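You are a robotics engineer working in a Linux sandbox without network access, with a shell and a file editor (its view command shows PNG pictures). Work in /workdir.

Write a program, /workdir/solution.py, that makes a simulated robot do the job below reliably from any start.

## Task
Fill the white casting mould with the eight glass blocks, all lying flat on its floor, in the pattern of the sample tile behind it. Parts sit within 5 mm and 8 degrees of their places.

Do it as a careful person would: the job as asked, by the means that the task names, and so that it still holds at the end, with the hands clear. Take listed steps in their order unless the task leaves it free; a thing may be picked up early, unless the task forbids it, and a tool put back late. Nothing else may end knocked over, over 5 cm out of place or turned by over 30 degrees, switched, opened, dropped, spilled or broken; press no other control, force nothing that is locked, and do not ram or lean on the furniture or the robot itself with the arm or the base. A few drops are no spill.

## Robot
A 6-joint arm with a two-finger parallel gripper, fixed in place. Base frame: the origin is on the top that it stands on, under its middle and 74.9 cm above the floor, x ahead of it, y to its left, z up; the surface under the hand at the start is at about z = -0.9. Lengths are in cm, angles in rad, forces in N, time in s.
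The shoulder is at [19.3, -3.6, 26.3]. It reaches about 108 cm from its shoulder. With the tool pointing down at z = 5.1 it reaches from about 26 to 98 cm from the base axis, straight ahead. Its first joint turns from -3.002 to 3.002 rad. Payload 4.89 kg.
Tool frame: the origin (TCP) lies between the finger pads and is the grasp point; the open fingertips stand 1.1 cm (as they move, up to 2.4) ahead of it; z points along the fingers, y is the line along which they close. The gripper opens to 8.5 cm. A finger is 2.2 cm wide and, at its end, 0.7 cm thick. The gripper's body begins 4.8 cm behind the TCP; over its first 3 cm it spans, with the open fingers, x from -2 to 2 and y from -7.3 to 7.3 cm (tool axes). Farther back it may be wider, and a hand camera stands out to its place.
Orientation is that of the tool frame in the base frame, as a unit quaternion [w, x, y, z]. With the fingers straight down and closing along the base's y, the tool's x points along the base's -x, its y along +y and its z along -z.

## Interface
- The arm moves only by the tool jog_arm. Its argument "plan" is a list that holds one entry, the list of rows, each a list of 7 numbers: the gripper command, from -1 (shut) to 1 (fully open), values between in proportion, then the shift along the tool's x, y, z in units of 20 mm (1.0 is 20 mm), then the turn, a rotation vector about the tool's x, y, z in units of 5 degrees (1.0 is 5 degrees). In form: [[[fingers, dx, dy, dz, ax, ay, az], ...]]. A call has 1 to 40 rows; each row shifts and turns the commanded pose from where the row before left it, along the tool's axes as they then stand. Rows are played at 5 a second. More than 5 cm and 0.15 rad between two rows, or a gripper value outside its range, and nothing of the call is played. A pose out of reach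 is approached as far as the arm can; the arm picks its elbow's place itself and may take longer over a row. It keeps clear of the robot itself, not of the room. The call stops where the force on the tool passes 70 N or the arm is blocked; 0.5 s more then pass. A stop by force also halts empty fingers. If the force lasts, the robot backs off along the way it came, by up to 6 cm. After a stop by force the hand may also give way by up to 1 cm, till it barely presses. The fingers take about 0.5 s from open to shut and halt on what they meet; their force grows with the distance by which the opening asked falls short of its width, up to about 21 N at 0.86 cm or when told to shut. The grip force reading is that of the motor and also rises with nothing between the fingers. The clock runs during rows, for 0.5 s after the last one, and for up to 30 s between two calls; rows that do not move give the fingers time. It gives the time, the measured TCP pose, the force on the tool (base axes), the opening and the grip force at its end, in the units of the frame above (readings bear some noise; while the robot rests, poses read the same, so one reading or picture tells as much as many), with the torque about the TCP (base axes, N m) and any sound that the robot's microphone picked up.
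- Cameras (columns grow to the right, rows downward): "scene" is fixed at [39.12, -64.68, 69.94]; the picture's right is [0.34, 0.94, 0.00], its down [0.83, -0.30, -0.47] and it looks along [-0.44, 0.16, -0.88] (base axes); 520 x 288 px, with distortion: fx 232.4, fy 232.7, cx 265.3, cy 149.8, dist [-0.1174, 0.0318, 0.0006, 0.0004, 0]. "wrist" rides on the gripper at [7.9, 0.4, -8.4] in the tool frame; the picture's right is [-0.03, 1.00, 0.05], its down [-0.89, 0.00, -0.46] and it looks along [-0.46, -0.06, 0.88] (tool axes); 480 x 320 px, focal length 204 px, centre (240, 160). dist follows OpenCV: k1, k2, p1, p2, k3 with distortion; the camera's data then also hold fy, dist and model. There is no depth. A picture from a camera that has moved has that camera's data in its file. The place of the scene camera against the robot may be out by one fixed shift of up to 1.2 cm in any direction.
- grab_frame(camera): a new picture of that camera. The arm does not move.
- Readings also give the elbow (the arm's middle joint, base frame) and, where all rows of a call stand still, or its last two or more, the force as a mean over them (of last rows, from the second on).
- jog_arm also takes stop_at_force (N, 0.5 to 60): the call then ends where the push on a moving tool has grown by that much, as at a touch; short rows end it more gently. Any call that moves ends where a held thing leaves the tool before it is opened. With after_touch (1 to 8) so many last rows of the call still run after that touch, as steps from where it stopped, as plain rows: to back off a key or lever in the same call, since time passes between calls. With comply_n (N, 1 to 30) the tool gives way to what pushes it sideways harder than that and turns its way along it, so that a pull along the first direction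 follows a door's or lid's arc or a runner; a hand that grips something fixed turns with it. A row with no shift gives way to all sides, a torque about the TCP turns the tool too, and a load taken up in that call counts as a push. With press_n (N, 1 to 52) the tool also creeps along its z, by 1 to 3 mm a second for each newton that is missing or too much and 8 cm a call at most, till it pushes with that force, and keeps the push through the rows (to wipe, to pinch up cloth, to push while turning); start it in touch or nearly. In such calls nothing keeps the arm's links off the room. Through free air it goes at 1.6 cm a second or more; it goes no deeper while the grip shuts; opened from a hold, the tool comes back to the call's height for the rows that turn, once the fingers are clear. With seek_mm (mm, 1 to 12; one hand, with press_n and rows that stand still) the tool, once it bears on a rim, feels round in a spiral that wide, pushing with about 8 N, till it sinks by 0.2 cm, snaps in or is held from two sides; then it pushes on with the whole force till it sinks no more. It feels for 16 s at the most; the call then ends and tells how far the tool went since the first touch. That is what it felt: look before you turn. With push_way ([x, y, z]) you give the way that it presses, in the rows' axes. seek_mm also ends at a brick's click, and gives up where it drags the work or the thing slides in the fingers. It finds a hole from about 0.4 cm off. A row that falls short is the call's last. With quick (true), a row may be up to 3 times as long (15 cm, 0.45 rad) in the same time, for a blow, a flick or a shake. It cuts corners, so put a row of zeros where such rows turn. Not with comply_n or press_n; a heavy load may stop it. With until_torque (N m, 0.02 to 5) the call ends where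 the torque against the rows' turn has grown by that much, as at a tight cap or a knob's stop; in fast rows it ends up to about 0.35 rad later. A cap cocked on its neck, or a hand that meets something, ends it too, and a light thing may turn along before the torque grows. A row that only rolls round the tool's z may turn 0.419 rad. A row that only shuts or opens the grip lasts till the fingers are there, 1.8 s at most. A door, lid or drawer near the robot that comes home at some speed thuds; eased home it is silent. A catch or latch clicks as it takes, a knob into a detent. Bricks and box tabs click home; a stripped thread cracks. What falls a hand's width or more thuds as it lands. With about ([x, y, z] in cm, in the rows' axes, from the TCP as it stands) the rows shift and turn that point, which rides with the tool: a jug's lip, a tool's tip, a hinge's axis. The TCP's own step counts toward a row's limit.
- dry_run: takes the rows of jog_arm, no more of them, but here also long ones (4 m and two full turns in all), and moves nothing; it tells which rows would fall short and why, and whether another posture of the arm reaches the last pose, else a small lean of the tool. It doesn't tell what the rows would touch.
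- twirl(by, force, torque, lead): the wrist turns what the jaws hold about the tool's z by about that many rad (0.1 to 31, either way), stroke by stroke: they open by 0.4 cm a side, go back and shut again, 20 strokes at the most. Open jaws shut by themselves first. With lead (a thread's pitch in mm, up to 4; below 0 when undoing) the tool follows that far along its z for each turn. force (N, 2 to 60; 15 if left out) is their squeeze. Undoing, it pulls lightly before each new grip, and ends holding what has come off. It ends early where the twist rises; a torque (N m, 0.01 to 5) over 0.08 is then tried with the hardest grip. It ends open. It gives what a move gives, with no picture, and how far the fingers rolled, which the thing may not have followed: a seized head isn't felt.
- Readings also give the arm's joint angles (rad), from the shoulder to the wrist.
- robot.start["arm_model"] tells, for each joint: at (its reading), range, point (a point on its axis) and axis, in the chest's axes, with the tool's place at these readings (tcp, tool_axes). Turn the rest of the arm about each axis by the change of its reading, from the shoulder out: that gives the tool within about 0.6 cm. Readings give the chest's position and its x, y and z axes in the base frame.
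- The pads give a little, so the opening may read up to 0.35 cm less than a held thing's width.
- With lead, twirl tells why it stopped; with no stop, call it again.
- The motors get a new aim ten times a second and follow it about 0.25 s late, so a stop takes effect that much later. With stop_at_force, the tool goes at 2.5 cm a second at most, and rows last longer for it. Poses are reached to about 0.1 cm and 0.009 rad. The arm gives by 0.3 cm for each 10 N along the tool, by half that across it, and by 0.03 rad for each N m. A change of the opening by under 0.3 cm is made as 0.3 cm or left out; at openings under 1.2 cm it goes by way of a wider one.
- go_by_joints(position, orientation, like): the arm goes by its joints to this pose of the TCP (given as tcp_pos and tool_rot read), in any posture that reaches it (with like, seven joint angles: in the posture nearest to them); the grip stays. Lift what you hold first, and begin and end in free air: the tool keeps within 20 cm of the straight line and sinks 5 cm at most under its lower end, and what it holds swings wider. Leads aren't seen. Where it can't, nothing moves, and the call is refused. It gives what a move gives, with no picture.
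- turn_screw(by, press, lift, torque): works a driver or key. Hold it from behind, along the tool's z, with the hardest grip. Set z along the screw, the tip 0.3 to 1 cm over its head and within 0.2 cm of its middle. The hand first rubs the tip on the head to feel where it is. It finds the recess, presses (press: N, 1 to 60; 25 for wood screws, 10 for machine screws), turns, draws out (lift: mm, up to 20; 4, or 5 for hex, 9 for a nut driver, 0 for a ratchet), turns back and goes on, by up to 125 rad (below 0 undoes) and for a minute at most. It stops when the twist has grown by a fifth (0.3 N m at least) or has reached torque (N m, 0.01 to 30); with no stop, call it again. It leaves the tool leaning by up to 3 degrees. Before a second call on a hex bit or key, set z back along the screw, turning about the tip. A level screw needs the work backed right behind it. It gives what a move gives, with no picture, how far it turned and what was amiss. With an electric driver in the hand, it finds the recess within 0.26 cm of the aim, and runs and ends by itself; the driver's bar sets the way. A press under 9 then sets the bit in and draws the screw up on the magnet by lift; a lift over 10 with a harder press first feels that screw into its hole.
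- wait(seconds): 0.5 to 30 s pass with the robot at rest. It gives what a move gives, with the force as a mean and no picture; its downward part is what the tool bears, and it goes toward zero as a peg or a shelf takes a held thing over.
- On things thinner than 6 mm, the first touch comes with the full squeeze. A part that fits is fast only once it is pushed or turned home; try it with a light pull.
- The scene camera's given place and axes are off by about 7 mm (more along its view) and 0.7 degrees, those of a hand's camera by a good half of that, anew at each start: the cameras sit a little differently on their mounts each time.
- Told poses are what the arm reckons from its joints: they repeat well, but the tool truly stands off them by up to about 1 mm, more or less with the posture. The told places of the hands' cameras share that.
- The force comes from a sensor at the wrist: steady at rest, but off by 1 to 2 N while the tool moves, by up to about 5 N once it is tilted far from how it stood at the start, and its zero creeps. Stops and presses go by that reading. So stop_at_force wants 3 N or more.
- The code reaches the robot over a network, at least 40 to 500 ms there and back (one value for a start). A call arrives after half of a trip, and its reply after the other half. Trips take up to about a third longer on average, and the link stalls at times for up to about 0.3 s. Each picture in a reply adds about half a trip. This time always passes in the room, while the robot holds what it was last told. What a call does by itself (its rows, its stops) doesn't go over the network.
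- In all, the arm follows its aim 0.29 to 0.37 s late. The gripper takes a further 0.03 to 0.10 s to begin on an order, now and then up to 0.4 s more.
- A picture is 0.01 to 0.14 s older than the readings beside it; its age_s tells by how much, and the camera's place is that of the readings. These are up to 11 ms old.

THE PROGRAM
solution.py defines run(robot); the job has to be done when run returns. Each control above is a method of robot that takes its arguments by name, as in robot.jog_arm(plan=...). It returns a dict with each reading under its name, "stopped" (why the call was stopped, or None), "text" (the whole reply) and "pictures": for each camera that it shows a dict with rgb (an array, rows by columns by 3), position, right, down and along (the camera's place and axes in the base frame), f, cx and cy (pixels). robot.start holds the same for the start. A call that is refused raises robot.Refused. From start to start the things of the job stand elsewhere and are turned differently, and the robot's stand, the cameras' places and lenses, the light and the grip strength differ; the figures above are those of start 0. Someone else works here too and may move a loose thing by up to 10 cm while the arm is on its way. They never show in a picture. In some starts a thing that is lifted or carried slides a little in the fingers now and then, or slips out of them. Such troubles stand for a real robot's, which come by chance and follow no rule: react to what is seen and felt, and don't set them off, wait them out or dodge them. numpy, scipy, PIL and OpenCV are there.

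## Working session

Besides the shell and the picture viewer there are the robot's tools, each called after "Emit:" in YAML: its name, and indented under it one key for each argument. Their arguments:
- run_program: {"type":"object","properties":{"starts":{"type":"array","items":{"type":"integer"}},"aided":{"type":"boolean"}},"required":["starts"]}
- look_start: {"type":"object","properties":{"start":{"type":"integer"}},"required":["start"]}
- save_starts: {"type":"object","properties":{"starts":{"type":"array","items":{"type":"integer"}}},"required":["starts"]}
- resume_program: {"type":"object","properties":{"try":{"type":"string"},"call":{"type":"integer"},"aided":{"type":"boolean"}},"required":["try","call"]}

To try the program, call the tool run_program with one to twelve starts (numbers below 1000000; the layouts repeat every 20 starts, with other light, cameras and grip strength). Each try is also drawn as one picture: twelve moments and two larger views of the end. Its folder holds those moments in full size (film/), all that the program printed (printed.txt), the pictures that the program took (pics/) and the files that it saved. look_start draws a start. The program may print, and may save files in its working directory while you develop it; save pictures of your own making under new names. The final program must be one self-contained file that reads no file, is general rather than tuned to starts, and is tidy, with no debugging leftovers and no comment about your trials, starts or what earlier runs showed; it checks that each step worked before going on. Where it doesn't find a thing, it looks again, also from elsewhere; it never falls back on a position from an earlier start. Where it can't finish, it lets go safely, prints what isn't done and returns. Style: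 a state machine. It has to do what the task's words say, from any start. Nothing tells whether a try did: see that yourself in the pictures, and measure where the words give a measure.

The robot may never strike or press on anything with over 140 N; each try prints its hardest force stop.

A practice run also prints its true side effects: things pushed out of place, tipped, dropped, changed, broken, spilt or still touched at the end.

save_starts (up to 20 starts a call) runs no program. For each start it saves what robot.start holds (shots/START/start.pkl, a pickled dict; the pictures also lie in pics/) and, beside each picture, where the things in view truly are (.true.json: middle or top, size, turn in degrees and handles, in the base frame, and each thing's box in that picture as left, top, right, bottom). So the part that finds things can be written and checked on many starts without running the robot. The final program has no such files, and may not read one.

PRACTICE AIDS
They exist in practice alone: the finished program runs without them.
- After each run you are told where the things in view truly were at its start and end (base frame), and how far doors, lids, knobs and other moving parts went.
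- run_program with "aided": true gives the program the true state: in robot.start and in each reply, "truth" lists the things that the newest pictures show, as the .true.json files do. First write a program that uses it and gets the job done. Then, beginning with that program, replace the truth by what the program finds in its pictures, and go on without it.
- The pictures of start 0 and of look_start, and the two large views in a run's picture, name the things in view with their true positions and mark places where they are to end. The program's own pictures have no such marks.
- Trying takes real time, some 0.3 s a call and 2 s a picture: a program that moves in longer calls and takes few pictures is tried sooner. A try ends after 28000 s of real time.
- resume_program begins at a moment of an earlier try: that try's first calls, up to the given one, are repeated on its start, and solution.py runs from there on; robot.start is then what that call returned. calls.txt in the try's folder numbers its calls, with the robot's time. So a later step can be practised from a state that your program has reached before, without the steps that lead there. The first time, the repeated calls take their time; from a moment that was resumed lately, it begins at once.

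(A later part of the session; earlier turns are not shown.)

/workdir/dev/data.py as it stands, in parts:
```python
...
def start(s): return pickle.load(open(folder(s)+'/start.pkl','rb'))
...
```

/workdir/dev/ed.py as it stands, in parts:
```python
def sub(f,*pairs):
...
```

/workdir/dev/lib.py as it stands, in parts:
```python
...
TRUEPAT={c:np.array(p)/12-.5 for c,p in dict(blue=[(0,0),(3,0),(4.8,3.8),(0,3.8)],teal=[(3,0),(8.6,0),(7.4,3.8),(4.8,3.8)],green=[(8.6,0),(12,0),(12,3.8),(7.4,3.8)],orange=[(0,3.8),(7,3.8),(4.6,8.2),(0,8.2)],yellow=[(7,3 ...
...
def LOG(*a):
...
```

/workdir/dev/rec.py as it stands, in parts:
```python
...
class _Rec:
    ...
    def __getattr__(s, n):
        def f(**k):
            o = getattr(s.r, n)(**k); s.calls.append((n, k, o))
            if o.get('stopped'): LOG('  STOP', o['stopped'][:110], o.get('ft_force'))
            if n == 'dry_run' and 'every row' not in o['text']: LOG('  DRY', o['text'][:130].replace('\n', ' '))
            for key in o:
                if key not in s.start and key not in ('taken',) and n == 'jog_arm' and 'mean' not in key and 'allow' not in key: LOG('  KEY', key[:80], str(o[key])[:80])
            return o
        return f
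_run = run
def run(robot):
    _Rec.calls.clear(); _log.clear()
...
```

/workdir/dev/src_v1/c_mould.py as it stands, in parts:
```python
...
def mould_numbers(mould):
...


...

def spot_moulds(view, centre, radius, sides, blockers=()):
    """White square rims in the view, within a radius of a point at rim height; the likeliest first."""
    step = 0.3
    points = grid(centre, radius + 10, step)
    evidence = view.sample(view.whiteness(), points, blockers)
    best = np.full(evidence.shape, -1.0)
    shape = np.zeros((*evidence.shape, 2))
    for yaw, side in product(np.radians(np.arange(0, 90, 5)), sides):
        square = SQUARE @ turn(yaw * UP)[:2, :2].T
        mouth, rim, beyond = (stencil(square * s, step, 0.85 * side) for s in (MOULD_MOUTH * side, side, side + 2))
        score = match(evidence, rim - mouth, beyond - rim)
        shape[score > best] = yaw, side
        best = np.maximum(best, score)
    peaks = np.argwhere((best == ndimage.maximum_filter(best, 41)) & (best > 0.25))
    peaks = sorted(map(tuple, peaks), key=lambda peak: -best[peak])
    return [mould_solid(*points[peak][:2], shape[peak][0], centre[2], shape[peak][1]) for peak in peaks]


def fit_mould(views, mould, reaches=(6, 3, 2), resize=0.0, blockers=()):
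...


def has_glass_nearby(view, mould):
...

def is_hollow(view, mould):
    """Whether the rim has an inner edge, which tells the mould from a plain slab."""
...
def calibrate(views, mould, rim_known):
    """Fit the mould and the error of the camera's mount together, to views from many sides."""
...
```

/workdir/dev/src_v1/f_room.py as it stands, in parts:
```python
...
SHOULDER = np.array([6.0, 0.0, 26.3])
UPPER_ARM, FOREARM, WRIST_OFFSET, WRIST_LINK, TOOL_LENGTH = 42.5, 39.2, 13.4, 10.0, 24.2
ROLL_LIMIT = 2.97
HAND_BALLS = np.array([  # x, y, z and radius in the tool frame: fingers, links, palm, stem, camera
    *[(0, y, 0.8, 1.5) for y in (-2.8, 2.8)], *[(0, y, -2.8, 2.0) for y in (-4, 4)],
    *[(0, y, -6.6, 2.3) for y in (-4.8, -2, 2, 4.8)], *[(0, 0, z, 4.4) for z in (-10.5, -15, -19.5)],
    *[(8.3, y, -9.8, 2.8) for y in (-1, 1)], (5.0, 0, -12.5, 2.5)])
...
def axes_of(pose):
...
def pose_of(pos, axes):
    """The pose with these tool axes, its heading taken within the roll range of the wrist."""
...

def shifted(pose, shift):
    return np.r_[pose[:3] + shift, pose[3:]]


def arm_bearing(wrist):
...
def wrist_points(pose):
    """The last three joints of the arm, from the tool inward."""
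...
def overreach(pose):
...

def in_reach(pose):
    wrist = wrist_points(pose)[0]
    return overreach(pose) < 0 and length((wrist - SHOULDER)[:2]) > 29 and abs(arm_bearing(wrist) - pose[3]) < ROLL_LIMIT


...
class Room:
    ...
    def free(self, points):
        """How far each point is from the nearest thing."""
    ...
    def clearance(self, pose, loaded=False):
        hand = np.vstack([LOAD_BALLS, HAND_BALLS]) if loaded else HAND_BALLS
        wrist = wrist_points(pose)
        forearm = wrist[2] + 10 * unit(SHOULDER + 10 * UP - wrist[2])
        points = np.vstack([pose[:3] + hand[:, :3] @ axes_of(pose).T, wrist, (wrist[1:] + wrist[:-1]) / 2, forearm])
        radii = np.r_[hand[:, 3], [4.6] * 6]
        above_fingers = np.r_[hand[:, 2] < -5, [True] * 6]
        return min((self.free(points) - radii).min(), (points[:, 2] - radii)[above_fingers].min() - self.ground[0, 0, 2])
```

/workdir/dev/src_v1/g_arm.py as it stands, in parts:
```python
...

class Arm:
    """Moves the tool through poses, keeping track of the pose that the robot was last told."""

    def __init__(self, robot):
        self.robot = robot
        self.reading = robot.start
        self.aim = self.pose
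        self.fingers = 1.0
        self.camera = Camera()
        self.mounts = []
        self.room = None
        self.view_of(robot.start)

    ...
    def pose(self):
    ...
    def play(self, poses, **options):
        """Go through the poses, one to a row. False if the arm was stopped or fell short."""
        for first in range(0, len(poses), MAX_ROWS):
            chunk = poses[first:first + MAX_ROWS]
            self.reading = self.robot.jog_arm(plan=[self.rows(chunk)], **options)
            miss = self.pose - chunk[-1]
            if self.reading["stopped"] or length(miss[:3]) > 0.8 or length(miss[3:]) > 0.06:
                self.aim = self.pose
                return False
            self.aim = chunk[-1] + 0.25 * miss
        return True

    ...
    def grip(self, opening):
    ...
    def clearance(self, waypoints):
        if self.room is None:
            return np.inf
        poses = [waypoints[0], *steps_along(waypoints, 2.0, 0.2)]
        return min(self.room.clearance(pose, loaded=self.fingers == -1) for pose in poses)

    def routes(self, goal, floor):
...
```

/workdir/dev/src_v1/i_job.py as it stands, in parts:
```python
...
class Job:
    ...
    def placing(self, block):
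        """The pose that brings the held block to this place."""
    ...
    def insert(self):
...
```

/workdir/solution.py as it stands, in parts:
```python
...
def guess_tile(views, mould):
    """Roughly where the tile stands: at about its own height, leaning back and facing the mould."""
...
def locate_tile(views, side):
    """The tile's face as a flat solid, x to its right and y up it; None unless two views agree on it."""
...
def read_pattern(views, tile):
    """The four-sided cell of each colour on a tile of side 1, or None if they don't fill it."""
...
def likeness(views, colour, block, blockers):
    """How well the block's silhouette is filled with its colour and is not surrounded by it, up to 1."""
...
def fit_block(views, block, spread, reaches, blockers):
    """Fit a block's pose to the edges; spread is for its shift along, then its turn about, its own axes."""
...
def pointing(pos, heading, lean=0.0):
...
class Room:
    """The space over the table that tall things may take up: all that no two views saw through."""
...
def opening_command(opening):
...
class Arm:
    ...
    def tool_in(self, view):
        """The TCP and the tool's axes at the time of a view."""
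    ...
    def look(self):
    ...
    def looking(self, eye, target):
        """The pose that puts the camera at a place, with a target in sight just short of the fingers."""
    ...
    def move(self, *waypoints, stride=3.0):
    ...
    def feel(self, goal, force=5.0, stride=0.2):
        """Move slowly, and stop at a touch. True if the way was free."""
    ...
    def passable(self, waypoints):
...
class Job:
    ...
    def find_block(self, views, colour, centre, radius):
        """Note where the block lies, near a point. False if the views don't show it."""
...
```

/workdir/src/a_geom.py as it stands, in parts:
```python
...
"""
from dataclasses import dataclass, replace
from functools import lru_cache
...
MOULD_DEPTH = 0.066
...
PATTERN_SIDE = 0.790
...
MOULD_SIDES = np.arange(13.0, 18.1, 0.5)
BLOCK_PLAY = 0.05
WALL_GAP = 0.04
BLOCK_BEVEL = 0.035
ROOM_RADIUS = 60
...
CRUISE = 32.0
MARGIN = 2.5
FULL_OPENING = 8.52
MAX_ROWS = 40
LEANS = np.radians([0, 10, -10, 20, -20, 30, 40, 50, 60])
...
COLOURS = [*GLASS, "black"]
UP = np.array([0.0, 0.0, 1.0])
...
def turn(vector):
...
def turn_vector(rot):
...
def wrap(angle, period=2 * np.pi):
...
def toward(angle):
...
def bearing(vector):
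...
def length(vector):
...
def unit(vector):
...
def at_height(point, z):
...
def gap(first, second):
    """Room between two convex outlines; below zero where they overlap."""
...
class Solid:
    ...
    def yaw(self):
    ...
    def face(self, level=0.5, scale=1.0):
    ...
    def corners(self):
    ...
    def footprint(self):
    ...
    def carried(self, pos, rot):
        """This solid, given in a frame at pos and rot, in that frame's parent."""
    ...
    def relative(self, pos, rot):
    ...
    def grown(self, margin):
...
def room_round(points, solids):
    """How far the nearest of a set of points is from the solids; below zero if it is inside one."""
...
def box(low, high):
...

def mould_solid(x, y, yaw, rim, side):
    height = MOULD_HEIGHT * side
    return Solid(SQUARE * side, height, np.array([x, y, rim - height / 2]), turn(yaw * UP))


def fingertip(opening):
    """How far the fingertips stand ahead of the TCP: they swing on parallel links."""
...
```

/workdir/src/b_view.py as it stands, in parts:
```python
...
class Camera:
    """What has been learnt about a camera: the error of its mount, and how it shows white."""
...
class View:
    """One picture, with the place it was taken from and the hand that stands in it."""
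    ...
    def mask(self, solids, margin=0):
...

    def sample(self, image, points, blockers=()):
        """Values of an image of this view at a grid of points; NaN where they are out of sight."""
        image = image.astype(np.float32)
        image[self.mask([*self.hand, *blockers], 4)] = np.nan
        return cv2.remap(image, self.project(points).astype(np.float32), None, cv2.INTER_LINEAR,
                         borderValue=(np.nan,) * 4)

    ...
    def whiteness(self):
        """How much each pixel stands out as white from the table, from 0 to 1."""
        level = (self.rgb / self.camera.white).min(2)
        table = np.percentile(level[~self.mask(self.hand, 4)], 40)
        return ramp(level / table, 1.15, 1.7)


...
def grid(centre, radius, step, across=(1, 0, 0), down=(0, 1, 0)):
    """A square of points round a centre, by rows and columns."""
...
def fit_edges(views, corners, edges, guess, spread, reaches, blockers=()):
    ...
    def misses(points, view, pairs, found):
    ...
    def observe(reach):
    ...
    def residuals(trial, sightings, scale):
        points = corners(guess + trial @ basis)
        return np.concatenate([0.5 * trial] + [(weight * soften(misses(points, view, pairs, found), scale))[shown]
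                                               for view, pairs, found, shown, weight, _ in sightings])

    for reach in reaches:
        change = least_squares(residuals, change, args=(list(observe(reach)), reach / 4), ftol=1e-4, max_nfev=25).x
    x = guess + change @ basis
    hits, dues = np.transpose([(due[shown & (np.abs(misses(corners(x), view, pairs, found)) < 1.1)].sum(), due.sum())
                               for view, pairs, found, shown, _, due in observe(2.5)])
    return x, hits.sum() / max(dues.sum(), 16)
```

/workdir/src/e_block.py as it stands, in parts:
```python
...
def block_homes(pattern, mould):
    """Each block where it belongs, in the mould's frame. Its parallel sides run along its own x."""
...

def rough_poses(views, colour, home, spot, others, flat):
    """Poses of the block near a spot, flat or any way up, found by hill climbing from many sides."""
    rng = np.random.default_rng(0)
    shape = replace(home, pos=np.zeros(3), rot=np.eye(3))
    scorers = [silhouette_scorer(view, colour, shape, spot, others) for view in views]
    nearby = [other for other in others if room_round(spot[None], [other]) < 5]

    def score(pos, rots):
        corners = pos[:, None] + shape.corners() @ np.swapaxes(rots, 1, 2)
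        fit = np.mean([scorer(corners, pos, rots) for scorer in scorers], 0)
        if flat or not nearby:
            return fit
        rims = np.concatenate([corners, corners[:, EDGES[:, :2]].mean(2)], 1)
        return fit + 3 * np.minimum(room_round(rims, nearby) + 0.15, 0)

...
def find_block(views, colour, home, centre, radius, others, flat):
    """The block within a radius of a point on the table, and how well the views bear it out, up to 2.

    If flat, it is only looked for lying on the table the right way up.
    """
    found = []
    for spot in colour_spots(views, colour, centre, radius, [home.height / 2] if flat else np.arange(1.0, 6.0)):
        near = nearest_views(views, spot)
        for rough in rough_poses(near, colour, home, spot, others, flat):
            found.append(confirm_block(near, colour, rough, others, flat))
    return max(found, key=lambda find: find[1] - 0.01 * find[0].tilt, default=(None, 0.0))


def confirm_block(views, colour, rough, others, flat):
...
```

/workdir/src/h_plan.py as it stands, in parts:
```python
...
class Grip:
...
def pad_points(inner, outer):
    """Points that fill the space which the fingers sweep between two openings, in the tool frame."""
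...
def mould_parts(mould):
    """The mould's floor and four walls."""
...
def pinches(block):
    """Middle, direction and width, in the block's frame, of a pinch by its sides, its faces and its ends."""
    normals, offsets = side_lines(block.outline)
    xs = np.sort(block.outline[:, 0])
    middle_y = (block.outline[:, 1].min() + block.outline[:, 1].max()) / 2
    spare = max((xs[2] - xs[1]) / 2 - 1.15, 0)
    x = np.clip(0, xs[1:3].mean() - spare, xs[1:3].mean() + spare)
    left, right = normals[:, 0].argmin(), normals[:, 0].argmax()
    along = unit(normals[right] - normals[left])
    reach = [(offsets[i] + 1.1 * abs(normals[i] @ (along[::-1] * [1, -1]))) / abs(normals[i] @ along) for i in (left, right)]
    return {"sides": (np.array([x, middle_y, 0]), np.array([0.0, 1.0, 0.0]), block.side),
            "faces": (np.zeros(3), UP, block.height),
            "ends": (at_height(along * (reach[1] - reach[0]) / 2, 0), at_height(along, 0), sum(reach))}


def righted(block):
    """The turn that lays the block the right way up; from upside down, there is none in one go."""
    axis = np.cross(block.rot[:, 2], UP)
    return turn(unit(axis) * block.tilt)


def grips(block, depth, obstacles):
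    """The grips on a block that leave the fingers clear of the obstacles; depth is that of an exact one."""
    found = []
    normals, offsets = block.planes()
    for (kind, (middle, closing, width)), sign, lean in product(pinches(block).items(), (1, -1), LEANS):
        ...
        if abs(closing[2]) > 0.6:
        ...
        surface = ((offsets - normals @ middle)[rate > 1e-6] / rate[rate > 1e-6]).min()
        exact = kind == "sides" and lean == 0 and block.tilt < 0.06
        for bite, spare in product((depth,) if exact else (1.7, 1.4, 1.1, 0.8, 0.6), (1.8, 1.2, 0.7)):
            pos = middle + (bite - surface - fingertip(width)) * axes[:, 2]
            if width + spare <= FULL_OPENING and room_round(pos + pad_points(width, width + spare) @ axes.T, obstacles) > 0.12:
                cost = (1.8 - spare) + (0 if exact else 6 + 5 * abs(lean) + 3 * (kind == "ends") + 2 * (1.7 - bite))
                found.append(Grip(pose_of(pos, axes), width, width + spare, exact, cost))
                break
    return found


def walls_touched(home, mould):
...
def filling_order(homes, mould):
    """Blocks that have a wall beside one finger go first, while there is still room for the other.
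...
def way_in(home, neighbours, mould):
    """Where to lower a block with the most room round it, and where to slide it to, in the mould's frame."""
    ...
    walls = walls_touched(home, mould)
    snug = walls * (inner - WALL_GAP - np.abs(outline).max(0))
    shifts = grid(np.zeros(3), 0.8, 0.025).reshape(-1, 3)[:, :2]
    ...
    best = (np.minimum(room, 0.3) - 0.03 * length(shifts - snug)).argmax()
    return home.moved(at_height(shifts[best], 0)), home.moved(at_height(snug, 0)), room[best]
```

```bash
cd /workdir/dev; python - <<'E'
from ed import sub
sub('a_geom.py','WALL_GAP = 0.04\n','WALL_PUSH = 0.04\n','MARGIN = 2.5\n','MARGIN = 2.5\nREGRIP_COST = 6.0\n')
sub('e_block.py',
'def rough_poses(views, colour, home, spot, others, flat):','def rough_poses(views, colour, home, spot, table, others, flat):',
'    nearby = [other for other in others if room_round(spot[None], [other]) < 5]\n','    nearby = [table_solid(table)] + [other for other in others if room_round(spot[None], [other]) < 5]\n',
'        if flat or not nearby:\n','        if flat:\n',
'rough_poses(near, colour, home, spot, others, flat)','rough_poses(near, colour, home, spot, centre[2], others, flat)')
sub('a_geom.py','def mould_solid(','''def table_solid(height):
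    return box([-200, -200, height - 20], [200, 200, height])


def mould_solid(''')
sub('b_view.py','''    hits, dues = np.transpose([(due[shown & (np.abs(misses(corners(x), view, pairs, found)) < 1.1)].sum(), due.sum())
                               for view, pairs, found, shown, _, due in observe(2.5)])
    return x, hits.sum() / max(dues.sum(), 16)
''','''    hits = dues = 0.0
    for view, pairs, found, shown, _, due in observe(2.5):
        tolerance = max(1.1, 0.09 * view.focal[0] / length(corners(x).mean(0) - view.eye))
        hits += due[shown & (np.abs(misses(corners(x), view, pairs, found)) < tolerance)].sum()
        dues += due.sum()
    return x, hits / max(dues, 16)
''')
sub('f_room.py','''def in_reach(pose):
    wrist = wrist_points(pose)[0]
    return overreach(pose) < 0 and length((wrist - SHOULDER)[:2]) > 29 and abs(arm_bearing(wrist) - pose[3]) < ROLL_LIMIT
''','''def roll(pose):
    return abs(arm_bearing(wrist_points(pose)[0]) - pose[3])


def in_reach(pose):
    return overreach(pose) < 0 and length((wrist_points(pose)[0] - SHOULDER)[:2]) > 29 and roll(pose) < ROLL_LIMIT
''','ROLL_LIMIT = 2.97','ROLL_LIMIT = 2.96',
'''def shifted(pose, shift):''','''def placing(held, block):
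    """The pose that brings a block, held so in the tool frame, to this place."""
    axes = block.rot @ held.rot.T
    return pose_of(block.pos - axes @ held.pos, axes)


def shifted(pose, shift):''',
'''        above_fingers = np.r_[hand[:, 2] < -5, [True] * 6]
        return min((self.free(points) - radii).min(), (points[:, 2] - radii)[above_fingers].min() - self.ground[0, 0, 2])
''','''        return min((self.free(points) - radii).min(), (points[:, 2] - radii)[len(hand):].min() - self.ground[0, 0, 2] - 2)
''')
sub('g_arm.py','''class Arm:''','''class Slipped(Exception):
    """The load has left the fingers."""


class Arm:''',
'''        self.fingers = 1.0
        self.camera''','''        self.fingers = 1.0
        self.load = None        # what the fingers hold, in the tool frame
        self.camera''',
'''            if self.reading["stopped"] or length(miss[:3]) > 0.8 or length(miss[3:]) > 0.06:
                self.aim = self.pose
                return False
            self.aim = chunk[-1] + 0.25 * miss
''','''            arrived = not self.reading["stopped"] and length(miss[:3]) < 0.8 and length(miss[3:]) < 0.06
            self.aim = chunk[-1] + 0.25 * miss if arrived else self.pose
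            if self.load is not None and self.opening < 0.8:
                raise Slipped
            if not arrived:
                return False
''',
'''loaded=self.fingers == -1) for pose in poses)
''','''loaded=self.load is not None) for pose in poses)

    def strain(self, pose):
        """How near a pose is to things and to the end of the wrist's roll; infinite if it won't do."""
        poses = [pose, shifted(pose, 5 * UP)]
        if not all(map(in_reach, poses)) or roll(pose) > ROLL_LIMIT - 0.12:
            return np.inf
        clearance = self.clearance(poses)
        return 4 * max(MARGIN - clearance, 0) + 0.2 * roll(pose) if clearance > -1 else np.inf
''')
sub('h_plan.py','''    spare = max((xs[2] - xs[1]) / 2 - 1.15, 0)
    x = np.clip(0, xs[1:3].mean() - spare, xs[1:3].mean() + spare)
''','''    lowest, highest = xs[1] + 1.15 + 0.45 * (xs[1] - xs[0] > 0.3), xs[2] - 1.15 - 0.45 * (xs[3] - xs[2] > 0.3)
    x = np.clip(0, lowest, highest) if lowest < highest else (lowest + highest) / 2
''',
'''def righted(block):
    """The turn that lays the block the right way up; from upside down, there is none in one go."""
    axis = np.cross(block.rot[:, 2], UP)
    return turn(unit(axis) * block.tilt)
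''','''def best_lean(held):
    """The lean of the tool that brings a held block nearest to the right way up, and the tilt that is left."""
    up = held.rot[:, 2]
    lean = np.array([-np.arcsin(np.clip(up[1], -0.35, 0.35)), np.arctan2(up[0], -up[2])])
    lean[1] = np.clip(lean[1] if lean[1] > -2.6 else np.pi, LEANS.min(), LEANS.max())
    return lean, held.carried(np.zeros(3), axes_of([0, 0, 0, 0, *lean])).tilt


def hand_is_clear(pose, obstacles):
    balls = HAND_BALLS[HAND_BALLS[:, 2] < -5]
    return (room_round((pose[:3] + balls[:, :3] @ axes_of(pose).T)[:, None], obstacles) > balls[:, 3] + 0.3).all()
''',
'''            if width + spare <= FULL_OPENING and room_round(pos + pad_points(width, width + spare) @ axes.T, obstacles) > 0.12:
                cost = (1.8 - spare) + (0 if exact else 6 + 5 * abs(lean) + 3 * (kind == "ends") + 2 * (1.7 - bite))
                found.append(Grip(pose_of(pos, axes), width, width + spare, exact, cost))
                break
    return found
''','''            if width + spare <= FULL_OPENING and room_round(pos + pad_points(width, width + spare) @ axes.T, obstacles) > 0.12:
                cost = (1.8 - spare + 4 * np.arccos(np.clip(-axes[2, 2], -1, 1)) + 3 * (kind == "ends")
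                        + (0 if exact else 3 * (1.7 - bite)) + 12 * max(best_lean(block.relative(pos, axes))[1] - 0.2, 0))
                found.append(Grip(pose_of(pos, axes), width, width + spare, exact, cost))
                break
    return [grip for grip in found if hand_is_clear(grip.pose, obstacles)]
''',
'''        exact = kind == "sides" and lean == 0 and block.tilt < 0.06
        for bite, spare in product((depth,) if exact else (1.7, 1.4, 1.1, 0.8, 0.6), (1.8, 1.2, 0.7)):
''','''        exact = kind == "sides" and lean == 0 and depth is not None
        for bite, spare in product((depth,) if exact else (1.7, 1.4, 1.1, 0.9, 0.7, 0.5), (1.8, 1.2, 0.7)):
''',
'''    """The grips on a block that leave the fingers clear of the obstacles; depth is that of an exact one."""''',
'''    """The grips on a block that leave the hand clear of the obstacles; depth is that of an exact one, if any."""''',
'inner - WALL_GAP - np.abs','inner + WALL_PUSH - np.abs')
E
python - <<'E'
import sys; sys.path.insert(0,'/workdir/dev')
import os; os.chdir('/workdir')
from lib import *
H=block_homes(TRUEPAT,mould_solid(0,0,0,2.4,15.2))
for lx,ly in [(0,0),(.2,0),(0,.5),(-.2,.4),(0,-.3),(0,1.5),(0,3.1),(0,-3.1),(0,-1)]:
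    held=H['blue'].relative(np.zeros(3),axes_of([0,0,0,.7,lx,ly])); print(lx,ly,best_lean(held))
for c in H: print(c,pinches(H[c])['sides'][0],np.sort(H[c].outline[:,0]))
E
```

```text
0 0 (array([-0.,  0.]), np.float64(0.0))
0.2 0 (array([0.2, 0. ]), np.float64(0.0))
0 0.5 (array([-0. ,  0.5]), np.float64(0.0))
-0.2 0.4 (array([-0.19,  0.41]), np.float64(0.007283875801468553))
0 -0.3 (array([-0. , -0.3]), np.float64(1.4901161193847656e-08))
0 1.5 (array([-0.  ,  1.05]), np.float64(0.45280244880340215))
0 3.1 (array([-0.  ,  1.05]), np.float64(2.0528024488034022))
0 -3.1 (array([-0.  ,  1.05]), np.float64(2.1359877559829887))
0 -1 (array([-0.  , -0.35]), np.float64(0.650934149601134))
blue [-0.61 -0.14  0.  ] [-1.93 -1.93  0.99  2.74]
teal [0.16 0.23 0.  ] [-2.86 -1.1   1.43  2.6 ]
green [ 0.25 -0.09  0.  ] [-2.52 -1.35  1.96  1.96]
orange [0.   0.15 0.  ] [-2.89 -2.89  1.63  3.98]
yellow [ 0.   -0.14  0.  ] [-4.18 -1.84  3.09  3.09]
purple [-0.64  0.14  0.  ] [-1.78 -1.78  0.94  2.5 ]
red [ 0.  -0.2  0. ] [-3.13 -1.57  1.57  3.13]
black [0.64 0.14 0.  ] [-2.5  -0.94  1.78  1.78]
```

```bash
cd /workdir; cat > src/i_job.py <<'E'

# ---------------------------------------------------------------- the job

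class Job:
    """The state machine. Each state is a method that returns the next state, or None at the end."""

    def __init__(self, robot):
        self.robot = robot
        self.arm = Arm(robot)
        self.mould = None
        self.tile = None
        self.pattern = None
        self.overviews = []     # views from high up, which show where there is room
        self.homes = {}         # colour: the block where it belongs, in the mould's frame
        self.seated = {}        # colour: the block as it was seen at home, in the mould's frame
        self.loose = {}         # colour: the block where it was last seen elsewhere
        self.colour = None      # the block that is being worked on
        self.grip = None
        self.first_seen = None  # that block as it looked in the fingers before it was lifted
        self.used_spots = []
        self.visits = Counter()

    def run(self):
        state = self.find_mould
        while state is not None:
            self.visits[state.__name__, self.colour] += 1
            LOG(self.arm.reading["clock"], state.__name__, self.colour)
            try:
                state = state() if self.tries(state) < 40 else self.withdraw()
            except Slipped:
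                state = self.lost
            except self.robot.Refused as refusal:
                print("Refused:", refusal)
                self.arm.aim = self.arm.pose
                state = None if state == self.withdraw else self.withdraw
        missing = [colour for colour in COLOURS if colour not in self.seated]
        print("Not done; not in place: " + ", ".join(missing) if missing else "All eight blocks lie in the mould.")

    def tries(self, state, colour=None):
        return self.visits[state.__name__, colour or self.colour]

    # ---- what is where

    @property
    def table(self):
        return self.mould.bottom

    def in_room(self, solid):
        return solid.carried(self.mould.pos, self.mould.rot)

    def blocks(self, but=None):
        placed = {colour: self.in_room(block) for colour, block in self.seated.items()}
        return [block for colour, block in {**placed, **self.loose}.items() if colour != but]

    def obstacles(self, but=None):
        return self.blocks(but) + mould_parts(self.mould)

    def lies_flat(self, block):
        return block.tilt < 0.01 and block.bottom < self.table + 0.2

    def strays(self):
        """The loose blocks that lie on or in the mould, the highest first."""
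        inside = self.mould.grown(-0.8).footprint()
        return sorted((colour for colour, block in self.loose.items() if gap(block.footprint(), inside) < 0),
                      key=lambda colour: -self.loose[colour].top)

    def note(self, colour, block):
        """Keep where a block was seen: as seated if it lies flat at home, or else as loose."""
        home, local = self.homes[colour], block.relative(self.mould.pos, self.mould.rot)
        self.seated.pop(colour, None)
        self.loose.pop(colour, None)
        if length((local.pos - home.pos)[:2]) < 0.45 and abs(wrap(local.yaw - home.yaw)) < 0.11 \
                and local.tilt < 0.15 and local.top < home.top + 0.4:
            self.seated[colour] = replace(local, pos=at_height(local.pos, home.pos[2]), rot=turn(local.yaw * UP))
        else:
            self.loose[colour] = block

    def face_mould(self, mould, yaw):
        """Take the mould's frame in the quarter turn nearest to a yaw."""
        self.mould = replace(mould, rot=turn((yaw + wrap(mould.yaw - yaw, np.pi / 2)) * UP))

    # ---- going and looking

    def travel(self, goal):
        """Go to a pose, with the fingers and their load above the mould and the blocks on the way."""
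        load = self.arm.load
        hanging = 2.6 if load is None else max(-load.carried(np.zeros(3), axes_of(pose)).bottom
                                               for pose in np.linspace(self.arm.aim, goal, 5))
        return self.arm.travel(goal, max(thing.top for thing in self.obstacles()) + hanging + 1.2)

    def look_from(self, poses):
        views = [self.arm.look() for pose in poses if self.travel(pose)]
        if self.arm.load is not None:
            for view in views:
                view.hand.append(self.arm.load.carried(*self.arm.tool_in(view)))
        return views

    def look_round(self, centre, radii):
        """Views that look inward from a circle, in the order of the wrist's roll from its nearer end."""
        count = len(radii)
        headings = arm_bearing(centre) + (np.arange(count) + 0.5 - count / 2) * 2 * np.pi / (count + 0.4)
        poses = [pointing(centre - radius * toward(heading), heading) for heading, radius in zip(headings, radii)]
        poses = [pose for pose in poses if self.arm.clearance([pose]) > 1]
        return self.look_from(poses if self.arm.aim[3] < headings.mean() else poses[::-1])

    def look_at(self, point, height):
        """Views of a point from three sides, from as little over a height as there is room for."""
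        for rise, back, swing in product((0, 6, 12, 21), (0, 7, 14), (0, 0.8, -0.8, 1.6, -1.6, 2.4, -2.4, 3.1)):
            heading = self.arm.aim[3] + swing
            poses = [pointing(at_height(point, self.table + height + rise) + turn(heading * UP) @ (ahead - back, across, 0), heading)
                     for ahead, across in ((1.5, -5.5), (-4, 0), (1.5, 5.5))]
            if back < rise + 3 and all(in_reach(pose) and self.arm.clearance([pose]) > 1.5 for pose in poses):
                views = self.look_from(poses)
                if len(views) >= 2:
                    return views
        return []

    def track_mould(self, views):
        """Bring the mould's pose up to date. Gives how far it has moved, or None if the views don't show it."""
        if not views:
            return None
        before = self.mould
        mould, support = fit_mould(views, before, blockers=self.blocks())
        if support < 0.85:
            spots = spot_moulds(views[len(views) // 2], at_height(before.pos, before.top), 14, [before.side])
            mould, support = max([(mould, support), *(fit_mould(views, spot) for spot in spots[:2])], key=lambda fit: fit[1])
        LOG("  mould", mould.pos - self.mould.pos, np.degrees(wrap(mould.yaw - self.mould.yaw, np.pi / 2)), support)
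        if support < 0.7:
            return None
        self.face_mould(mould, before.yaw)
        return length(self.mould.corners() - before.corners()).max()

    def locate(self, views, colour, near, radius, tumbled=False):
        """Note where a block lies, flat on the table or also tumbled. False if the views don't show it."""
        others = self.obstacles(but=colour)
        block, score = self.loose.get(colour), 0.0
        if block is not None and self.lies_flat(block):
            block, score = confirm_block(views, colour, block, others, flat=True)
        for flat in (True, False)[:1 + tumbled]:
            if score < 1.7:
                found = find_block(views, colour, self.homes[colour], at_height(near, self.table), radius, others, flat)
                block, score = found if found[1] > score + 0.06 * (not flat) else (block, score)
        LOG("  block", colour, score, None if block is None else (block.pos, np.degrees(block.yaw), np.degrees(block.tilt)))
        if score > 1.2:
            self.note(colour, block)
        return score > 1.2

    # ---- states: getting to know the scene

    def find_mould(self):
        self.arm.move(np.r_[self.arm.aim[:2], CRUISE, self.arm.aim[3:]])
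        if self.tries(self.find_mould) == 1:
            view = View(self.robot.start["pictures"]["scene"], Camera())
        elif self.tries(self.find_mould) <= 8:
            self.arm.travel(pointing(self.arm.aim[:3], 0.9 * (self.tries(self.find_mould) - 2), -0.3), CRUISE)
            view = self.arm.look()
        else:
            return self.withdraw
        spots = spot_moulds(view, at_height(self.arm.aim, 2.0), 50, MOULD_SIDES[2::3])
        for spot in [spot for spot in spots[:3] if has_glass_nearby(view, spot)][:1]:
            heading = self.arm.aim[3]
            if not self.arm.travel(pointing(at_height(spot.pos, CRUISE) + 2 * toward(heading), heading), CRUISE):
                continue
            view = self.arm.look()
            for rough in spot_moulds(view, at_height(spot.pos, spot.top), 14, MOULD_SIDES)[:2]:
                mould, support = fit_mould([view], rough, (4, 2.5, 2), resize=1.0)
                if support > 0.8 and is_hollow(view, mould):
                    self.mould = mould
                    self.arm.camera.white = np.nanmedian(view.sample(view.rgb, grid(mould.pos, 4, 0.5)), (0, 1))
                    return self.survey
        return self.find_mould

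    def survey(self):
        self.overviews = [self.arm.look(), *self.look_round(at_height(self.mould.pos, CRUISE), [16] * 8)]
        if len(self.overviews) >= 4:
            mould, support = calibrate(self.overviews, self.mould, rim_known=False)
            LOG("  survey", len(self.overviews), mould_numbers(mould), support, self.arm.camera.error)
            if support > 0.85:
                self.mould = mould
                return self.read_sample
        self.arm.camera.error = np.zeros(6)
        return self.find_mould

    def read_sample(self):
        if self.tries(self.read_sample) > 6:
            return self.withdraw
        guess = self.tile or guess_tile(self.overviews, self.mould)
        if guess is None:
            return self.survey
        above = CRUISE + 3.5 - guess.pos[2]
        back = above * (1.0, 1.0, 0.75, 1.25, 0.6, 0.9)[self.tries(self.read_sample) - 1]
        eyes = [guess.pos + turn(guess.yaw * UP) @ (across, -back, above) for across in (-7, 0, 7)]
        views = self.look_from([self.arm.looking(eye, guess.pos) for eye in eyes])
        tile, support = locate_tile(views, PATTERN_SIDE * self.mould.side)
        self.tile = tile if support > 0.7 else None
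        LOG("  tile", len(views), support, self.tile and (self.tile.pos, np.degrees(self.tile.yaw), np.degrees(self.tile.tilt), self.tile.side / PATTERN_SIDE / self.mould.side))
        if support < 0.85 or abs((eyes[1] - tile.pos) @ tile.rot[:, 0]) > 6:
            return self.read_sample
        self.pattern = read_pattern(views, tile)
        if self.pattern is None:
            return self.read_sample
        LOG("  pattern", PATTERN_ERROR(self.pattern))
        behind = unit(at_height(tile.pos - self.mould.pos, 0)) + toward(tile.yaw + np.pi / 2)
        self.face_mould(self.mould, bearing(behind) - np.pi / 2)
        return self.take_stock

    def take_stock(self):
        """Find the blocks, and the room that the other things leave for the arm."""
        self.homes = block_homes(self.pattern, self.mould)
        for colour in self.homes:
            self.locate(self.overviews, colour, self.mould.pos, 45)
        self.arm.room = Room(self.overviews, at_height(self.mould.pos, self.table), [self.mould, *self.blocks()], self.tile)
        return self.measure_mould

    def measure_mould(self):
        """Touch the mould's floor for its height, then fit the mould and the camera's mount from close by."""
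        if self.tries(self.measure_mould) > 4:
            return self.withdraw
        arm = self.arm
        views = self.look_round(self.mould.pos + 20 * UP, [-2])
        if self.track_mould(views) is None:
            return self.measure_mould
        above = pointing(at_height(self.mould.pos, self.mould.top + fingertip(0) + 1.2), arm.aim[3])
        arm.fingers = -1.0
        touched = self.travel(above) and not arm.feel(shifted(above, -3.8 * UP), force=4, stride=0.1)
        rise = (arm.pose[2] - fingertip(0) + MOULD_DEPTH * self.mould.side - self.mould.top) * UP
        arm.move(shifted(arm.aim, 5 * UP))
        arm.grip(FULL_OPENING)
        views += self.look_round(self.mould.pos + 9 * UP, [-3, -5, -5, -3])
        if not touched or len(views) < 4:
            return self.measure_mould
        before = arm.camera.error
        arm.camera.error = before + np.r_[rise @ views[0].told_axes, 0, 0, 0]
        mould, support = calibrate(views, self.mould.moved(rise), rim_known=True)
        LOG("  close", rise[2], mould_numbers(mould), support, arm.camera.error)
        if min(support, fit_mould(views[:1], mould, ())[1]) < 0.9:
            arm.camera.error = before
            return self.measure_mould
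        self.mould = mould
        self.homes = block_homes(self.pattern, mould)
        for colour, block in self.loose.items():
            home = self.homes[colour]
            self.loose[colour] = replace(home, pos=at_height(block.pos, self.table + home.height / 2), rot=block.rot)
        return self.choose

    # ---- states: one block after another

    def choose(self):
        for colour in self.strays() + filling_order(self.homes, self.mould):
            if colour not in self.seated and self.tries(self.approach, colour) < 24 and self.tries(self.scan, colour) < 4:
                self.colour = colour
                return self.approach if colour in self.loose else self.scan
        return self.withdraw

    def hemmed_in(self):
        """Whether blocks in the mould leave no room for a finger beside this one."""
        home = self.homes[self.colour]
        middle, _, width = pinches(home)["sides"]
        fingers = box(middle - [1.1, width / 2 + 1.2, 1], middle + [1.1, width / 2 + 1.2, 1]).carried(home.pos, home.rot)
        return any(gap(fingers.footprint(), self.homes[colour].footprint()) < -0.2 for colour in self.seated)

    def grips_on(self, block):
        """The grips that the arm can take on the block, the best first."""
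        home = self.in_room(self.homes[self.colour])
        depth = (0.33 if self.hemmed_in() else 0.44) * block.height if self.lies_flat(block) else None
        choices = []
        for grip in grips(block, depth, [table_solid(self.table), *self.obstacles(but=self.colour)]):
            held = block.relative(grip.pose[:3], axes_of(grip.pose))
            onward = min(self.arm.strain(placing(held, home)), REGRIP_COST) if grip.exact else REGRIP_COST
            choices.append(replace(grip, exact=onward < REGRIP_COST, cost=grip.cost + self.arm.strain(grip.pose) + onward))
        return sorted((grip for grip in choices if np.isfinite(grip.cost)), key=lambda grip: grip.cost)

    def approach(self):
        """Stand over the block, ready to grip it, and see that it is still there."""
        arm, block = self.arm, self.loose[self.colour]
        if self.tries(self.nudge) < 3 and length(block.corners() - self.in_room(self.homes[self.colour]).corners()).max() < 1.6 \
                and block.tilt > 0.06:
            return self.nudge
        choices = self.grips_on(block)
        if not self.lies_flat(block):
            choices = choices[self.tries(self.grasp) // 3:] + choices
        for grip in choices[:12]:
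            LOG("  grip", grip)
            above = shifted(grip.pose, -3.5 * axes_of(grip.pose)[:, 2])
            above[2] = max(above[2], block.top + 1.0 - fingertip(0) * axes_of(above)[2, 2])
            arm.fingers = opening_command(grip.opening + 1.5)
            if not self.travel(above) or not arm.passable([grip.pose]):
                continue
            view = arm.look()
            if not self.lies_flat(block):
                self.grip = grip
                return self.grasp if likeness([view], self.colour, block, self.obstacles(but=self.colour)) > 0.4 else self.search
            if not self.locate([view], self.colour, block.pos, 12):
                return self.search
            seen = self.loose[self.colour]
            if length(seen.corners() - block.corners()).max() > 0.5:
                return self.choose
            self.grip = replace(grip, pose=placing(block.relative(grip.pose[:3], axes_of(grip.pose)), seen))
            return self.grasp
        return self.search

    def grasp(self):
        arm, grip = self.arm, self.grip
        arm.fingers = opening_command(grip.opening)
        above = shifted(grip.pose, -3.0 * axes_of(grip.pose)[:, 2])
        arm.move(above)
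        if arm.feel(grip.pose, stride=0.3):
            arm.grip(0)
            LOG("  width", arm.opening, grip.width, arm.pose - grip.pose)
            if abs(arm.opening - grip.width) < (0.3 if grip.exact else 1.2):
                view = arm.look()
                tool = arm.tool_in(view)
                arm.load = self.loose.pop(self.colour).relative(tool[0], axes_of(grip.pose))
                if not grip.exact:
                    return self.set_aside
                seen, support = fit_block([view], arm.load.carried(*tool), [0.1, 0.1, 0, 0, 0, 0], (5, 3, 2), ())
                LOG("  held", arm.load.pos, seen.relative(*tool).pos, support)
                arm.load = seen.relative(*tool)
                self.first_seen, _ = self.see_load(view)
                return self.carry
            arm.grip(grip.opening)
        arm.move(above)
        return self.search

    def see_load(self, view):
        """The block in the tool frame, as it may have slid and turned between the pads."""
        tool, load = self.arm.tool_in(view), self.arm.load
        fits = [fit_block([view], load.moved(drop * UP, (0, pitch, 0)).carried(*tool), [0.3, 0.03, 0.3, 0, 0.1, 0], (8, 4, 2), ())
                for drop, pitch in ((0, 0), (0.4, 0), (0.2, 0.15), (0.2, -0.15))]
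        best = max(support for _, support in fits)
        return next((seen.relative(*tool), support) for seen, support in fits if support > best - 0.04)

    def carry(self):
        """Bring the block over its place, and see how it and the mould lie now."""
        arm = self.arm
        entry, _ = way_in(self.homes[self.colour], self.seated.values(), self.mould)
        if self.strays() or not self.travel(placing(arm.load, self.in_room(entry).moved((entry.height + 1.2) * UP))):
            return self.set_aside
        view = arm.look()
        seen, support = self.see_load(view)
        slide, pitch = seen.pos - self.first_seen.pos, turn_vector(self.first_seen.rot.T @ seen.rot)
        LOG("  slide", slide, np.degrees(pitch), support)
        if support < 0.6 or abs(arm.opening - self.grip.width) > 0.3 or length(pitch) > 0.15:
            return self.set_aside
        if length(slide) > 0.1 or length(pitch) > 0.04:
            arm.load, self.first_seen = arm.load.moved(slide, pitch * (length(pitch) > 0.04)), seen
        view.hand.append(seen.carried(*arm.tool_in(view)))
        moved = self.track_mould([view])
        return self.insert if moved is not None and moved < 0.5 else self.inspect

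    def insert(self):
        """Lower the block by touch as far as the fingers may go, slide it against its walls and let go."""
        arm = self.arm
        entry, snug = way_in(self.homes[self.colour], self.seated.values(), self.mould)
        attempt = self.tries(self.insert) - 1
        entry = entry.moved(0.06 * np.sqrt(attempt // 2) * toward(2.4 * attempt))
        if len(self.seated) == len(self.homes) - 1:
            snug = entry
        down, home = (placing(arm.load, self.in_room(block)) for block in (entry, snug))
        pads = pad_points(arm.opening, arm.opening + 1.0) @ axes_of(home).T
        lift = next(z for z in np.arange(0.06, 9, 0.02)
                    if min(room_round(pose[:3] + z * UP + pads, self.obstacles()) for pose in (down, home)) > 0.14)
        down, home = shifted(down, lift * UP), shifted(home, lift * UP)
        above = np.r_[down[:2], arm.aim[2], down[3:]]
        arm.move(above)
        free = arm.feel(down, force=4)
        LOG("  in", entry.pos - snug.pos, lift, free, arm.pose - down, arm.reading["ft_force"])
        if arm.pose[2] > down[2] + 0.35:
            arm.move(above)
            return self.set_aside if attempt % 3 == 2 else self.inspect
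        arm.feel(np.r_[home[:2], max(home[2], arm.aim[2]), home[3:]], force=8, stride=0.15)
        LOG("  slid", arm.pose - home, arm.reading["ft_force"])
        arm.load = None
        arm.grip(arm.opening + 1.0)
        self.seated[self.colour] = snug
        arm.move(shifted(arm.aim, 4 * UP), stride=1.5)
        return self.inspect

    def inspect(self):
        """Look into the mould, and see that each block that was put there lies flat at home."""
        if self.arm.load is None:
            self.arm.fingers = 1.0
        views = self.look_at(self.mould.pos, 11)
        moved = self.track_mould(views)
        if moved is None and self.track_mould(self.look_at(self.mould.pos, CRUISE)) is None:
            return self.withdraw
        if moved is None or moved > 3:
            return self.inspect
        for colour in list(self.seated):
            block, others = self.in_room(self.seated[colour]), self.obstacles(but=colour)
            if any(gap(block.footprint(), stray.footprint()) < -0.5 for stray in self.loose.values()):
                continue
            block, score = confirm_block(views, colour, block, others, flat=True)
            free, _ = confirm_block(views, colour, block, others, flat=False)
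            LOG("  seat", colour, block.relative(self.mould.pos, self.mould.rot).pos - self.homes[colour].pos, np.degrees(wrap(block.yaw - self.mould.yaw)), free.top - block.top, score)
            if score < 1.5 or free.top > block.top + 0.3:
                found = find_block(views, colour, self.homes[colour], at_height(block.pos, self.table), 5, others, flat=False)
                block = found[0] if found[1] > max(score + 0.03, 1.2) else block
                LOG("  doubt", colour, found[1], found[0] and (found[0].top - self.in_room(self.homes[colour]).top, np.degrees(found[0].tilt)))
            self.note(colour, block)
        return self.choose if self.arm.load is None else self.carry

    # ---- states: putting things right

    def lost(self):
        """The block has slipped out: it lies somewhere under the hand."""
        arm = self.arm
        self.loose[self.colour] = arm.load.carried(arm.aim[:3], axes_of(arm.aim))
        arm.load = None
        arm.move(shifted(arm.aim, 3 * UP))
        return self.search

    def search(self):
        """Look closely round the block's last place, for it and for the blocks that may have moved with it."""
        self.arm.fingers = 1.0
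        near = self.loose[self.colour].pos
        views = self.look_at(near, 13)
        if length(near - self.mould.pos) < 14:
            self.track_mould(views)
        if not views or not self.locate(views, self.colour, near, 12, tumbled=True):
            return self.scan
        for colour, block in list(self.loose.items()):
            if colour != self.colour and length(block.pos - near) < 9:
                self.locate(views, colour, block.pos, 10)
        if self.colour in self.loose and length((self.loose[self.colour].pos - near)[:2]) > 4:
            return self.search
        return self.inspect if length(near - self.mould.pos) < 14 else self.choose

    def scan(self):
        """Look over the whole table for a block that isn't where it was."""
        self.arm.fingers = 1.0
        self.loose.pop(self.colour, None)
        views = self.look_round(at_height(self.mould.pos, CRUISE), [20 - 4 * self.tries(self.scan)] * 8)
        if self.track_mould(views) is None:
            return self.choose
        if not self.locate(views, self.colour, self.mould.pos, 50, tumbled=True) or self.colour in self.seated:
            return self.choose
        return self.search if self.tries(self.scan) < 3 else self.approach

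    def nudge(self):
        """Push a block that has caught on an edge downhill, with shut fingers that pass over the others."""
        arm, block, home = self.arm, self.loose[self.colour], self.in_room(self.homes[self.colour])
        way = unit(at_height(block.rot[:, 2], 0))
        rear = block.face()[(block.face() @ way).argsort()[:2]].mean(0)
        first, last = (at_height(rear + way * (((thing.corners() - rear) @ way).min() + ahead), home.top + 0.2 + fingertip(0))
                       for thing, ahead in ((block, -1.5), (home, -0.2)))
        heading = min((bearing(way) + side for side in (np.pi / 2, -np.pi / 2)), key=lambda h: arm.strain(pointing(first, h)))
        arm.fingers = -1.0
        if self.travel(pointing(first + 3 * UP, heading)):
            if arm.feel(pointing(first, heading)):
                arm.feel(pointing(last, heading), force=6, stride=0.15)
            arm.move(shifted(arm.aim, 4 * UP))
        return self.search

    def free_spots(self):
        """Patches of the table where a block is easy to get at, the best first."""
        room = self.arm.room
        spots = room.ground[::2, ::2].reshape(-1, 3)
        space = np.minimum(room_round(spots[:, None] + UP, [self.mould, *self.blocks()]), room.free(spots))
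        cost = (3 * np.maximum(8 - space, 0) + 2 * np.maximum(14 - room.free(spots + 10 * UP), 0)
                + np.maximum(np.abs(length((spots - SHOULDER)[:, :2]) - 62) - 16, 0)
                + 0.1 * length(spots - self.arm.aim[:3]) + 0.2 * length(spots - self.mould.pos))
        cost[space < 5] = np.inf
        for spot in self.used_spots[len(self.used_spots) - self.tries(self.set_aside) + 1:]:
            cost += 3 * (length(spots - spot) < 6)
        for _ in range(8):
            if np.isfinite(cost.min()):
                spot = spots[cost.argmin()]
                cost[length(spots - spot) < 5] = np.inf
                yield at_height(spot, self.table)

    def set_aside(self):
        """Lay the held block on the table, the right way up and so that it can be gripped afresh."""
        arm = self.arm
        lean, tilt = best_lean(arm.load)
        choices = []
        for (rank, spot), swing in product(enumerate(self.free_spots()), (0, 0.8, -0.8, 1.6, -1.6)):
            laid = arm.load.carried(np.zeros(3), axes_of([0, 0, 0, arm.aim[3] + swing, *lean]))
            laid = laid.moved(spot - at_height(laid.pos, laid.bottom))
            pose = placing(arm.load, laid)
            cost = 0.7 * rank + 0.3 * abs(swing) + arm.strain(pose)
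            if cost < min((choice[0] for choice in choices), default=np.inf) + 1 and hand_is_clear(pose, self.obstacles()):
                flat = replace(laid, pos=spot + laid.height / 2 * UP, rot=turn(laid.yaw * UP))
                onward = min((grip.cost for grip in self.grips_on(flat)), default=50)
                choices.append((cost + onward, pose, flat if tilt < 0.1 else laid))
        for cost, pose, laid in sorted(choices, key=lambda choice: choice[0]):
            LOG("  aside", cost, pose, tilt)
            if self.travel(shifted(pose, 3 * UP)):
                arm.feel(shifted(pose, -0.3 * UP), force=4)
                arm.load = None
                arm.grip(arm.opening + 2.0)
                arm.move(shifted(arm.aim, -3 * axes_of(pose)[:, 2]), shifted(arm.aim, 3 * UP - 3 * axes_of(pose)[:, 2]))
                self.loose[self.colour] = laid
                self.used_spots.append(laid.pos)
                if not self.lies_flat(laid):
                    return self.search
                return self.inspect if length(self.grip.pose[:3] - self.mould.pos) < 12 else self.choose
        return self.withdraw

    def withdraw(self):
        """Set down whatever is still held, and take the hand clear."""
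        arm = self.arm
        if arm.load is not None:
            arm.load = None
            arm.feel(shifted(arm.aim, (self.table - arm.aim[2]) * UP), force=4, stride=0.4)
            arm.grip(arm.opening + 1.0)
        arm.move(shifted(arm.aim, np.clip(CRUISE - arm.aim[2], 0, 10) * UP))
        return None


def run(robot):
    Job(robot).run()
E
cd dev; python - <<'E'
from ed import sub
sub('a_geom.py','from dataclasses import','from collections import Counter\nfrom dataclasses import')
sub('h_plan.py',', home.moved(at_height(snug, 0)), room[best]',', home.moved(at_height(snug, 0))')
sub('c_mould.py','def spot_moulds(view, centre, radius, sides, blockers=()):','def spot_moulds(view, centre, radius, sides):','view.sample(view.whiteness(), points, blockers)','view.sample(view.whiteness(), points)')
sub('b_view.py','def sample(self, image, points, blockers=()):','def sample(self, image, points):','self.mask([*self.hand, *blockers], 4)','self.mask(self.hand, 4)')
s=open('rec.py').read()
s=s.replace("_run = run\n",'''_TP={c:np.array(p)/12-.5 for c,p in dict(blue=[(0,0),(3,0),(4.8,3.8),(0,3.8)],teal=[(3,0),(8.6,0),(7.4,3.8),(4.8,3.8)],green=[(8.6,0),(12,0),(12,3.8),(7.4,3.8)],orange=[(0,3.8),(7,3.8),(4.6,8.2),(0,8.2)],yellow=[(7,3.8),(12,3.8),(12,8.2),(4.6,8.2)],purple=[(0,8.2),(4.4,8.2),(2.8,12),(0,12)],red=[(4.4,8.2),(7.6,8.2),(9.2,12),(2.8,12)],black=[(7.6,8.2),(12,8.2),(12,12),(9.2,12)]).items()}
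def PATTERN_ERROR(p): return np.array([12*length(p[c][:,None]-_TP[c]).min(1).max() for c in COLOURS])
_run = run
''').replace('''            for key in o:
                if key not in s.start and key not in ('taken',) and n == 'jog_arm' and 'mean' not in key and 'allow' not in key: LOG''','''            for key in o:
                if key not in s.start and key not in ('taken',) and n == 'jog_arm' and 'mean' not in key and 'allow' not in key and 'stopped in' not in key: LOG''').replace("o['stopped'][:110]","o['stopped'][:60]")
open('rec.py','w').write(s)
s=open('lib.py').read()
s+='''
def PATTERN_ERROR(p): return np.array([12*length(p[c][:,None]-TRUEPAT[c]).min(1).max() for c in COLOURS])
'''
open('lib.py','w').write(s)
E
cd ..; dev/build.sh; python -m pyflakes solution.py 2>/dev/null | head
```

```text
1656 solution.py
```

Emit:
run_program:
  starts: [1,4]
  aided: true

```text
start 1: the program ran to its end; ended at 485 s after 378 calls; force stops 0; side effects: none; picture: runs/011_start1/film.png
truly, at the start (base frame, cm): casting mould middle [39.8, -50.4, 1.1], turned 48.0 degrees; blue glass block middle [29.2, -25.5, 1.0], turned 28.0 degrees; teal glass block middle [54.8, -63.6, 1.0], turned 76.0 degrees; green glass block middle [20.1, -33.5, 1.0], turned -74.0 degrees; orange glass block middle [52.4, -76.2, 1.0], turned 25.0 degrees; yellow glass block middle [37.9, -29.8, 1.0], turned -71.0 degrees; purple glass block middle [26.7, -64.9, 1.0], turned 105.0 degrees; red glass block middle [46.7, -64.9, 1.0], turned -158.0 degrees; black glass block middle [44.4, -23.4, 1.0], turned -175.0 degrees; clay pot middle [27.5, -7.5, 2.3], turned -85.0 degrees; pen pot middle [58.3, -11.2, 4.9], turned 77.0 degrees; sample board middle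 [64.1, -45.2, 8.5], turned -57.0 degrees; blue glass puck middle [41.5, 1.4, 0.9], turned -47.0 degrees; support bar middle [26.3, 4.7, 0.7], turned 6.0 degrees
truly, at the end (base frame, cm): casting mould middle [39.8, -50.4, 1.1], turned 48.0 degrees; blue glass block middle [34.1, -51.0, 2.4], turned -42.0 degrees; teal glass block middle [36.7, -53.3, 2.4], turned -42.0 degrees; green glass block middle [39.7, -56.1, 2.4], turned -42.0 degrees; orange glass block middle [37.9, -48.8, 2.4], turned -43.0 degrees; yellow glass block middle [41.6, -52.0, 2.4], turned -42.0 degrees; purple glass block middle [39.8, -44.6, 2.4], turned -42.0 degrees; red glass block middle [42.6, -47.2, 2.4], turned -42.0 degrees; black glass block middle [45.6, -49.9, 2.4], turned -42.0 degrees; sample board middle [64.1, -45.2, 8.5], turned -57.0 degrees; kitchen roll middle [29.0, -81.8, 11.4], turned -35.0 degrees; pen pot middle [58.3, -11.2, 4.9], turned 77.0 degrees
All eight blocks lie in the mould.

start 4: the program ran to its end; ended at 391 s after 298 calls; force stops 0; side effects: none; picture: runs/011_start4/film.png
truly, at the start (base frame, cm): casting mould middle [32.6, -58.8, 0.3], turned -80.0 degrees; blue glass block middle [34.1, -43.2, 0.2], turned 16.0 degrees; teal glass block middle [46.8, -75.9, 0.2], turned 122.0 degrees; green glass block middle [16.9, -56.1, 0.2], turned 22.0 degrees; orange glass block middle [44.4, -90.2, 0.2], turned -119.0 degrees; yellow glass block middle [43.4, -50.0, 0.2], turned -77.0 degrees; purple glass block middle [13.7, -73.5, 0.2], turned -92.0 degrees; red glass block middle [36.0, -74.7, 0.2], turned -51.0 degrees; black glass block middle [44.5, -38.7, 0.2], turned -174.0 degrees; kitchen roll middle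 [3.3, -95.3, 10.6], turned -149.0 degrees
truly, at the end (base frame, cm): casting mould middle [32.5, -58.7, 0.3], turned -81.0 degrees; blue glass block middle [27.9, -55.8, 1.5], turned -81.0 degrees; teal glass block middle [28.5, -59.2, 1.5], turned -81.0 degrees; green glass block middle [29.1, -63.0, 1.5], turned -81.0 degrees; orange glass block middle [32.1, -56.4, 1.5], turned -81.0 degrees; yellow glass block middle [33.0, -60.9, 1.5], turned -81.0 degrees; purple glass block middle [35.9, -54.3, 1.5], turned -81.0 degrees; red glass block middle [36.5, -58.1, 1.5], turned -80.0 degrees; black glass block middle [37.2, -61.8, 1.5], turned -81.0 degrees; sample board middle [57.0, -58.3, 7.3], turned -72.0 degrees
truly, parts that move: small spray bottle trigger turns from 0 (shut) to 20 (open) degrees: -0 at the start, -0 to -0 on the way, -0 at the end
All eight blocks lie in the mould.
```

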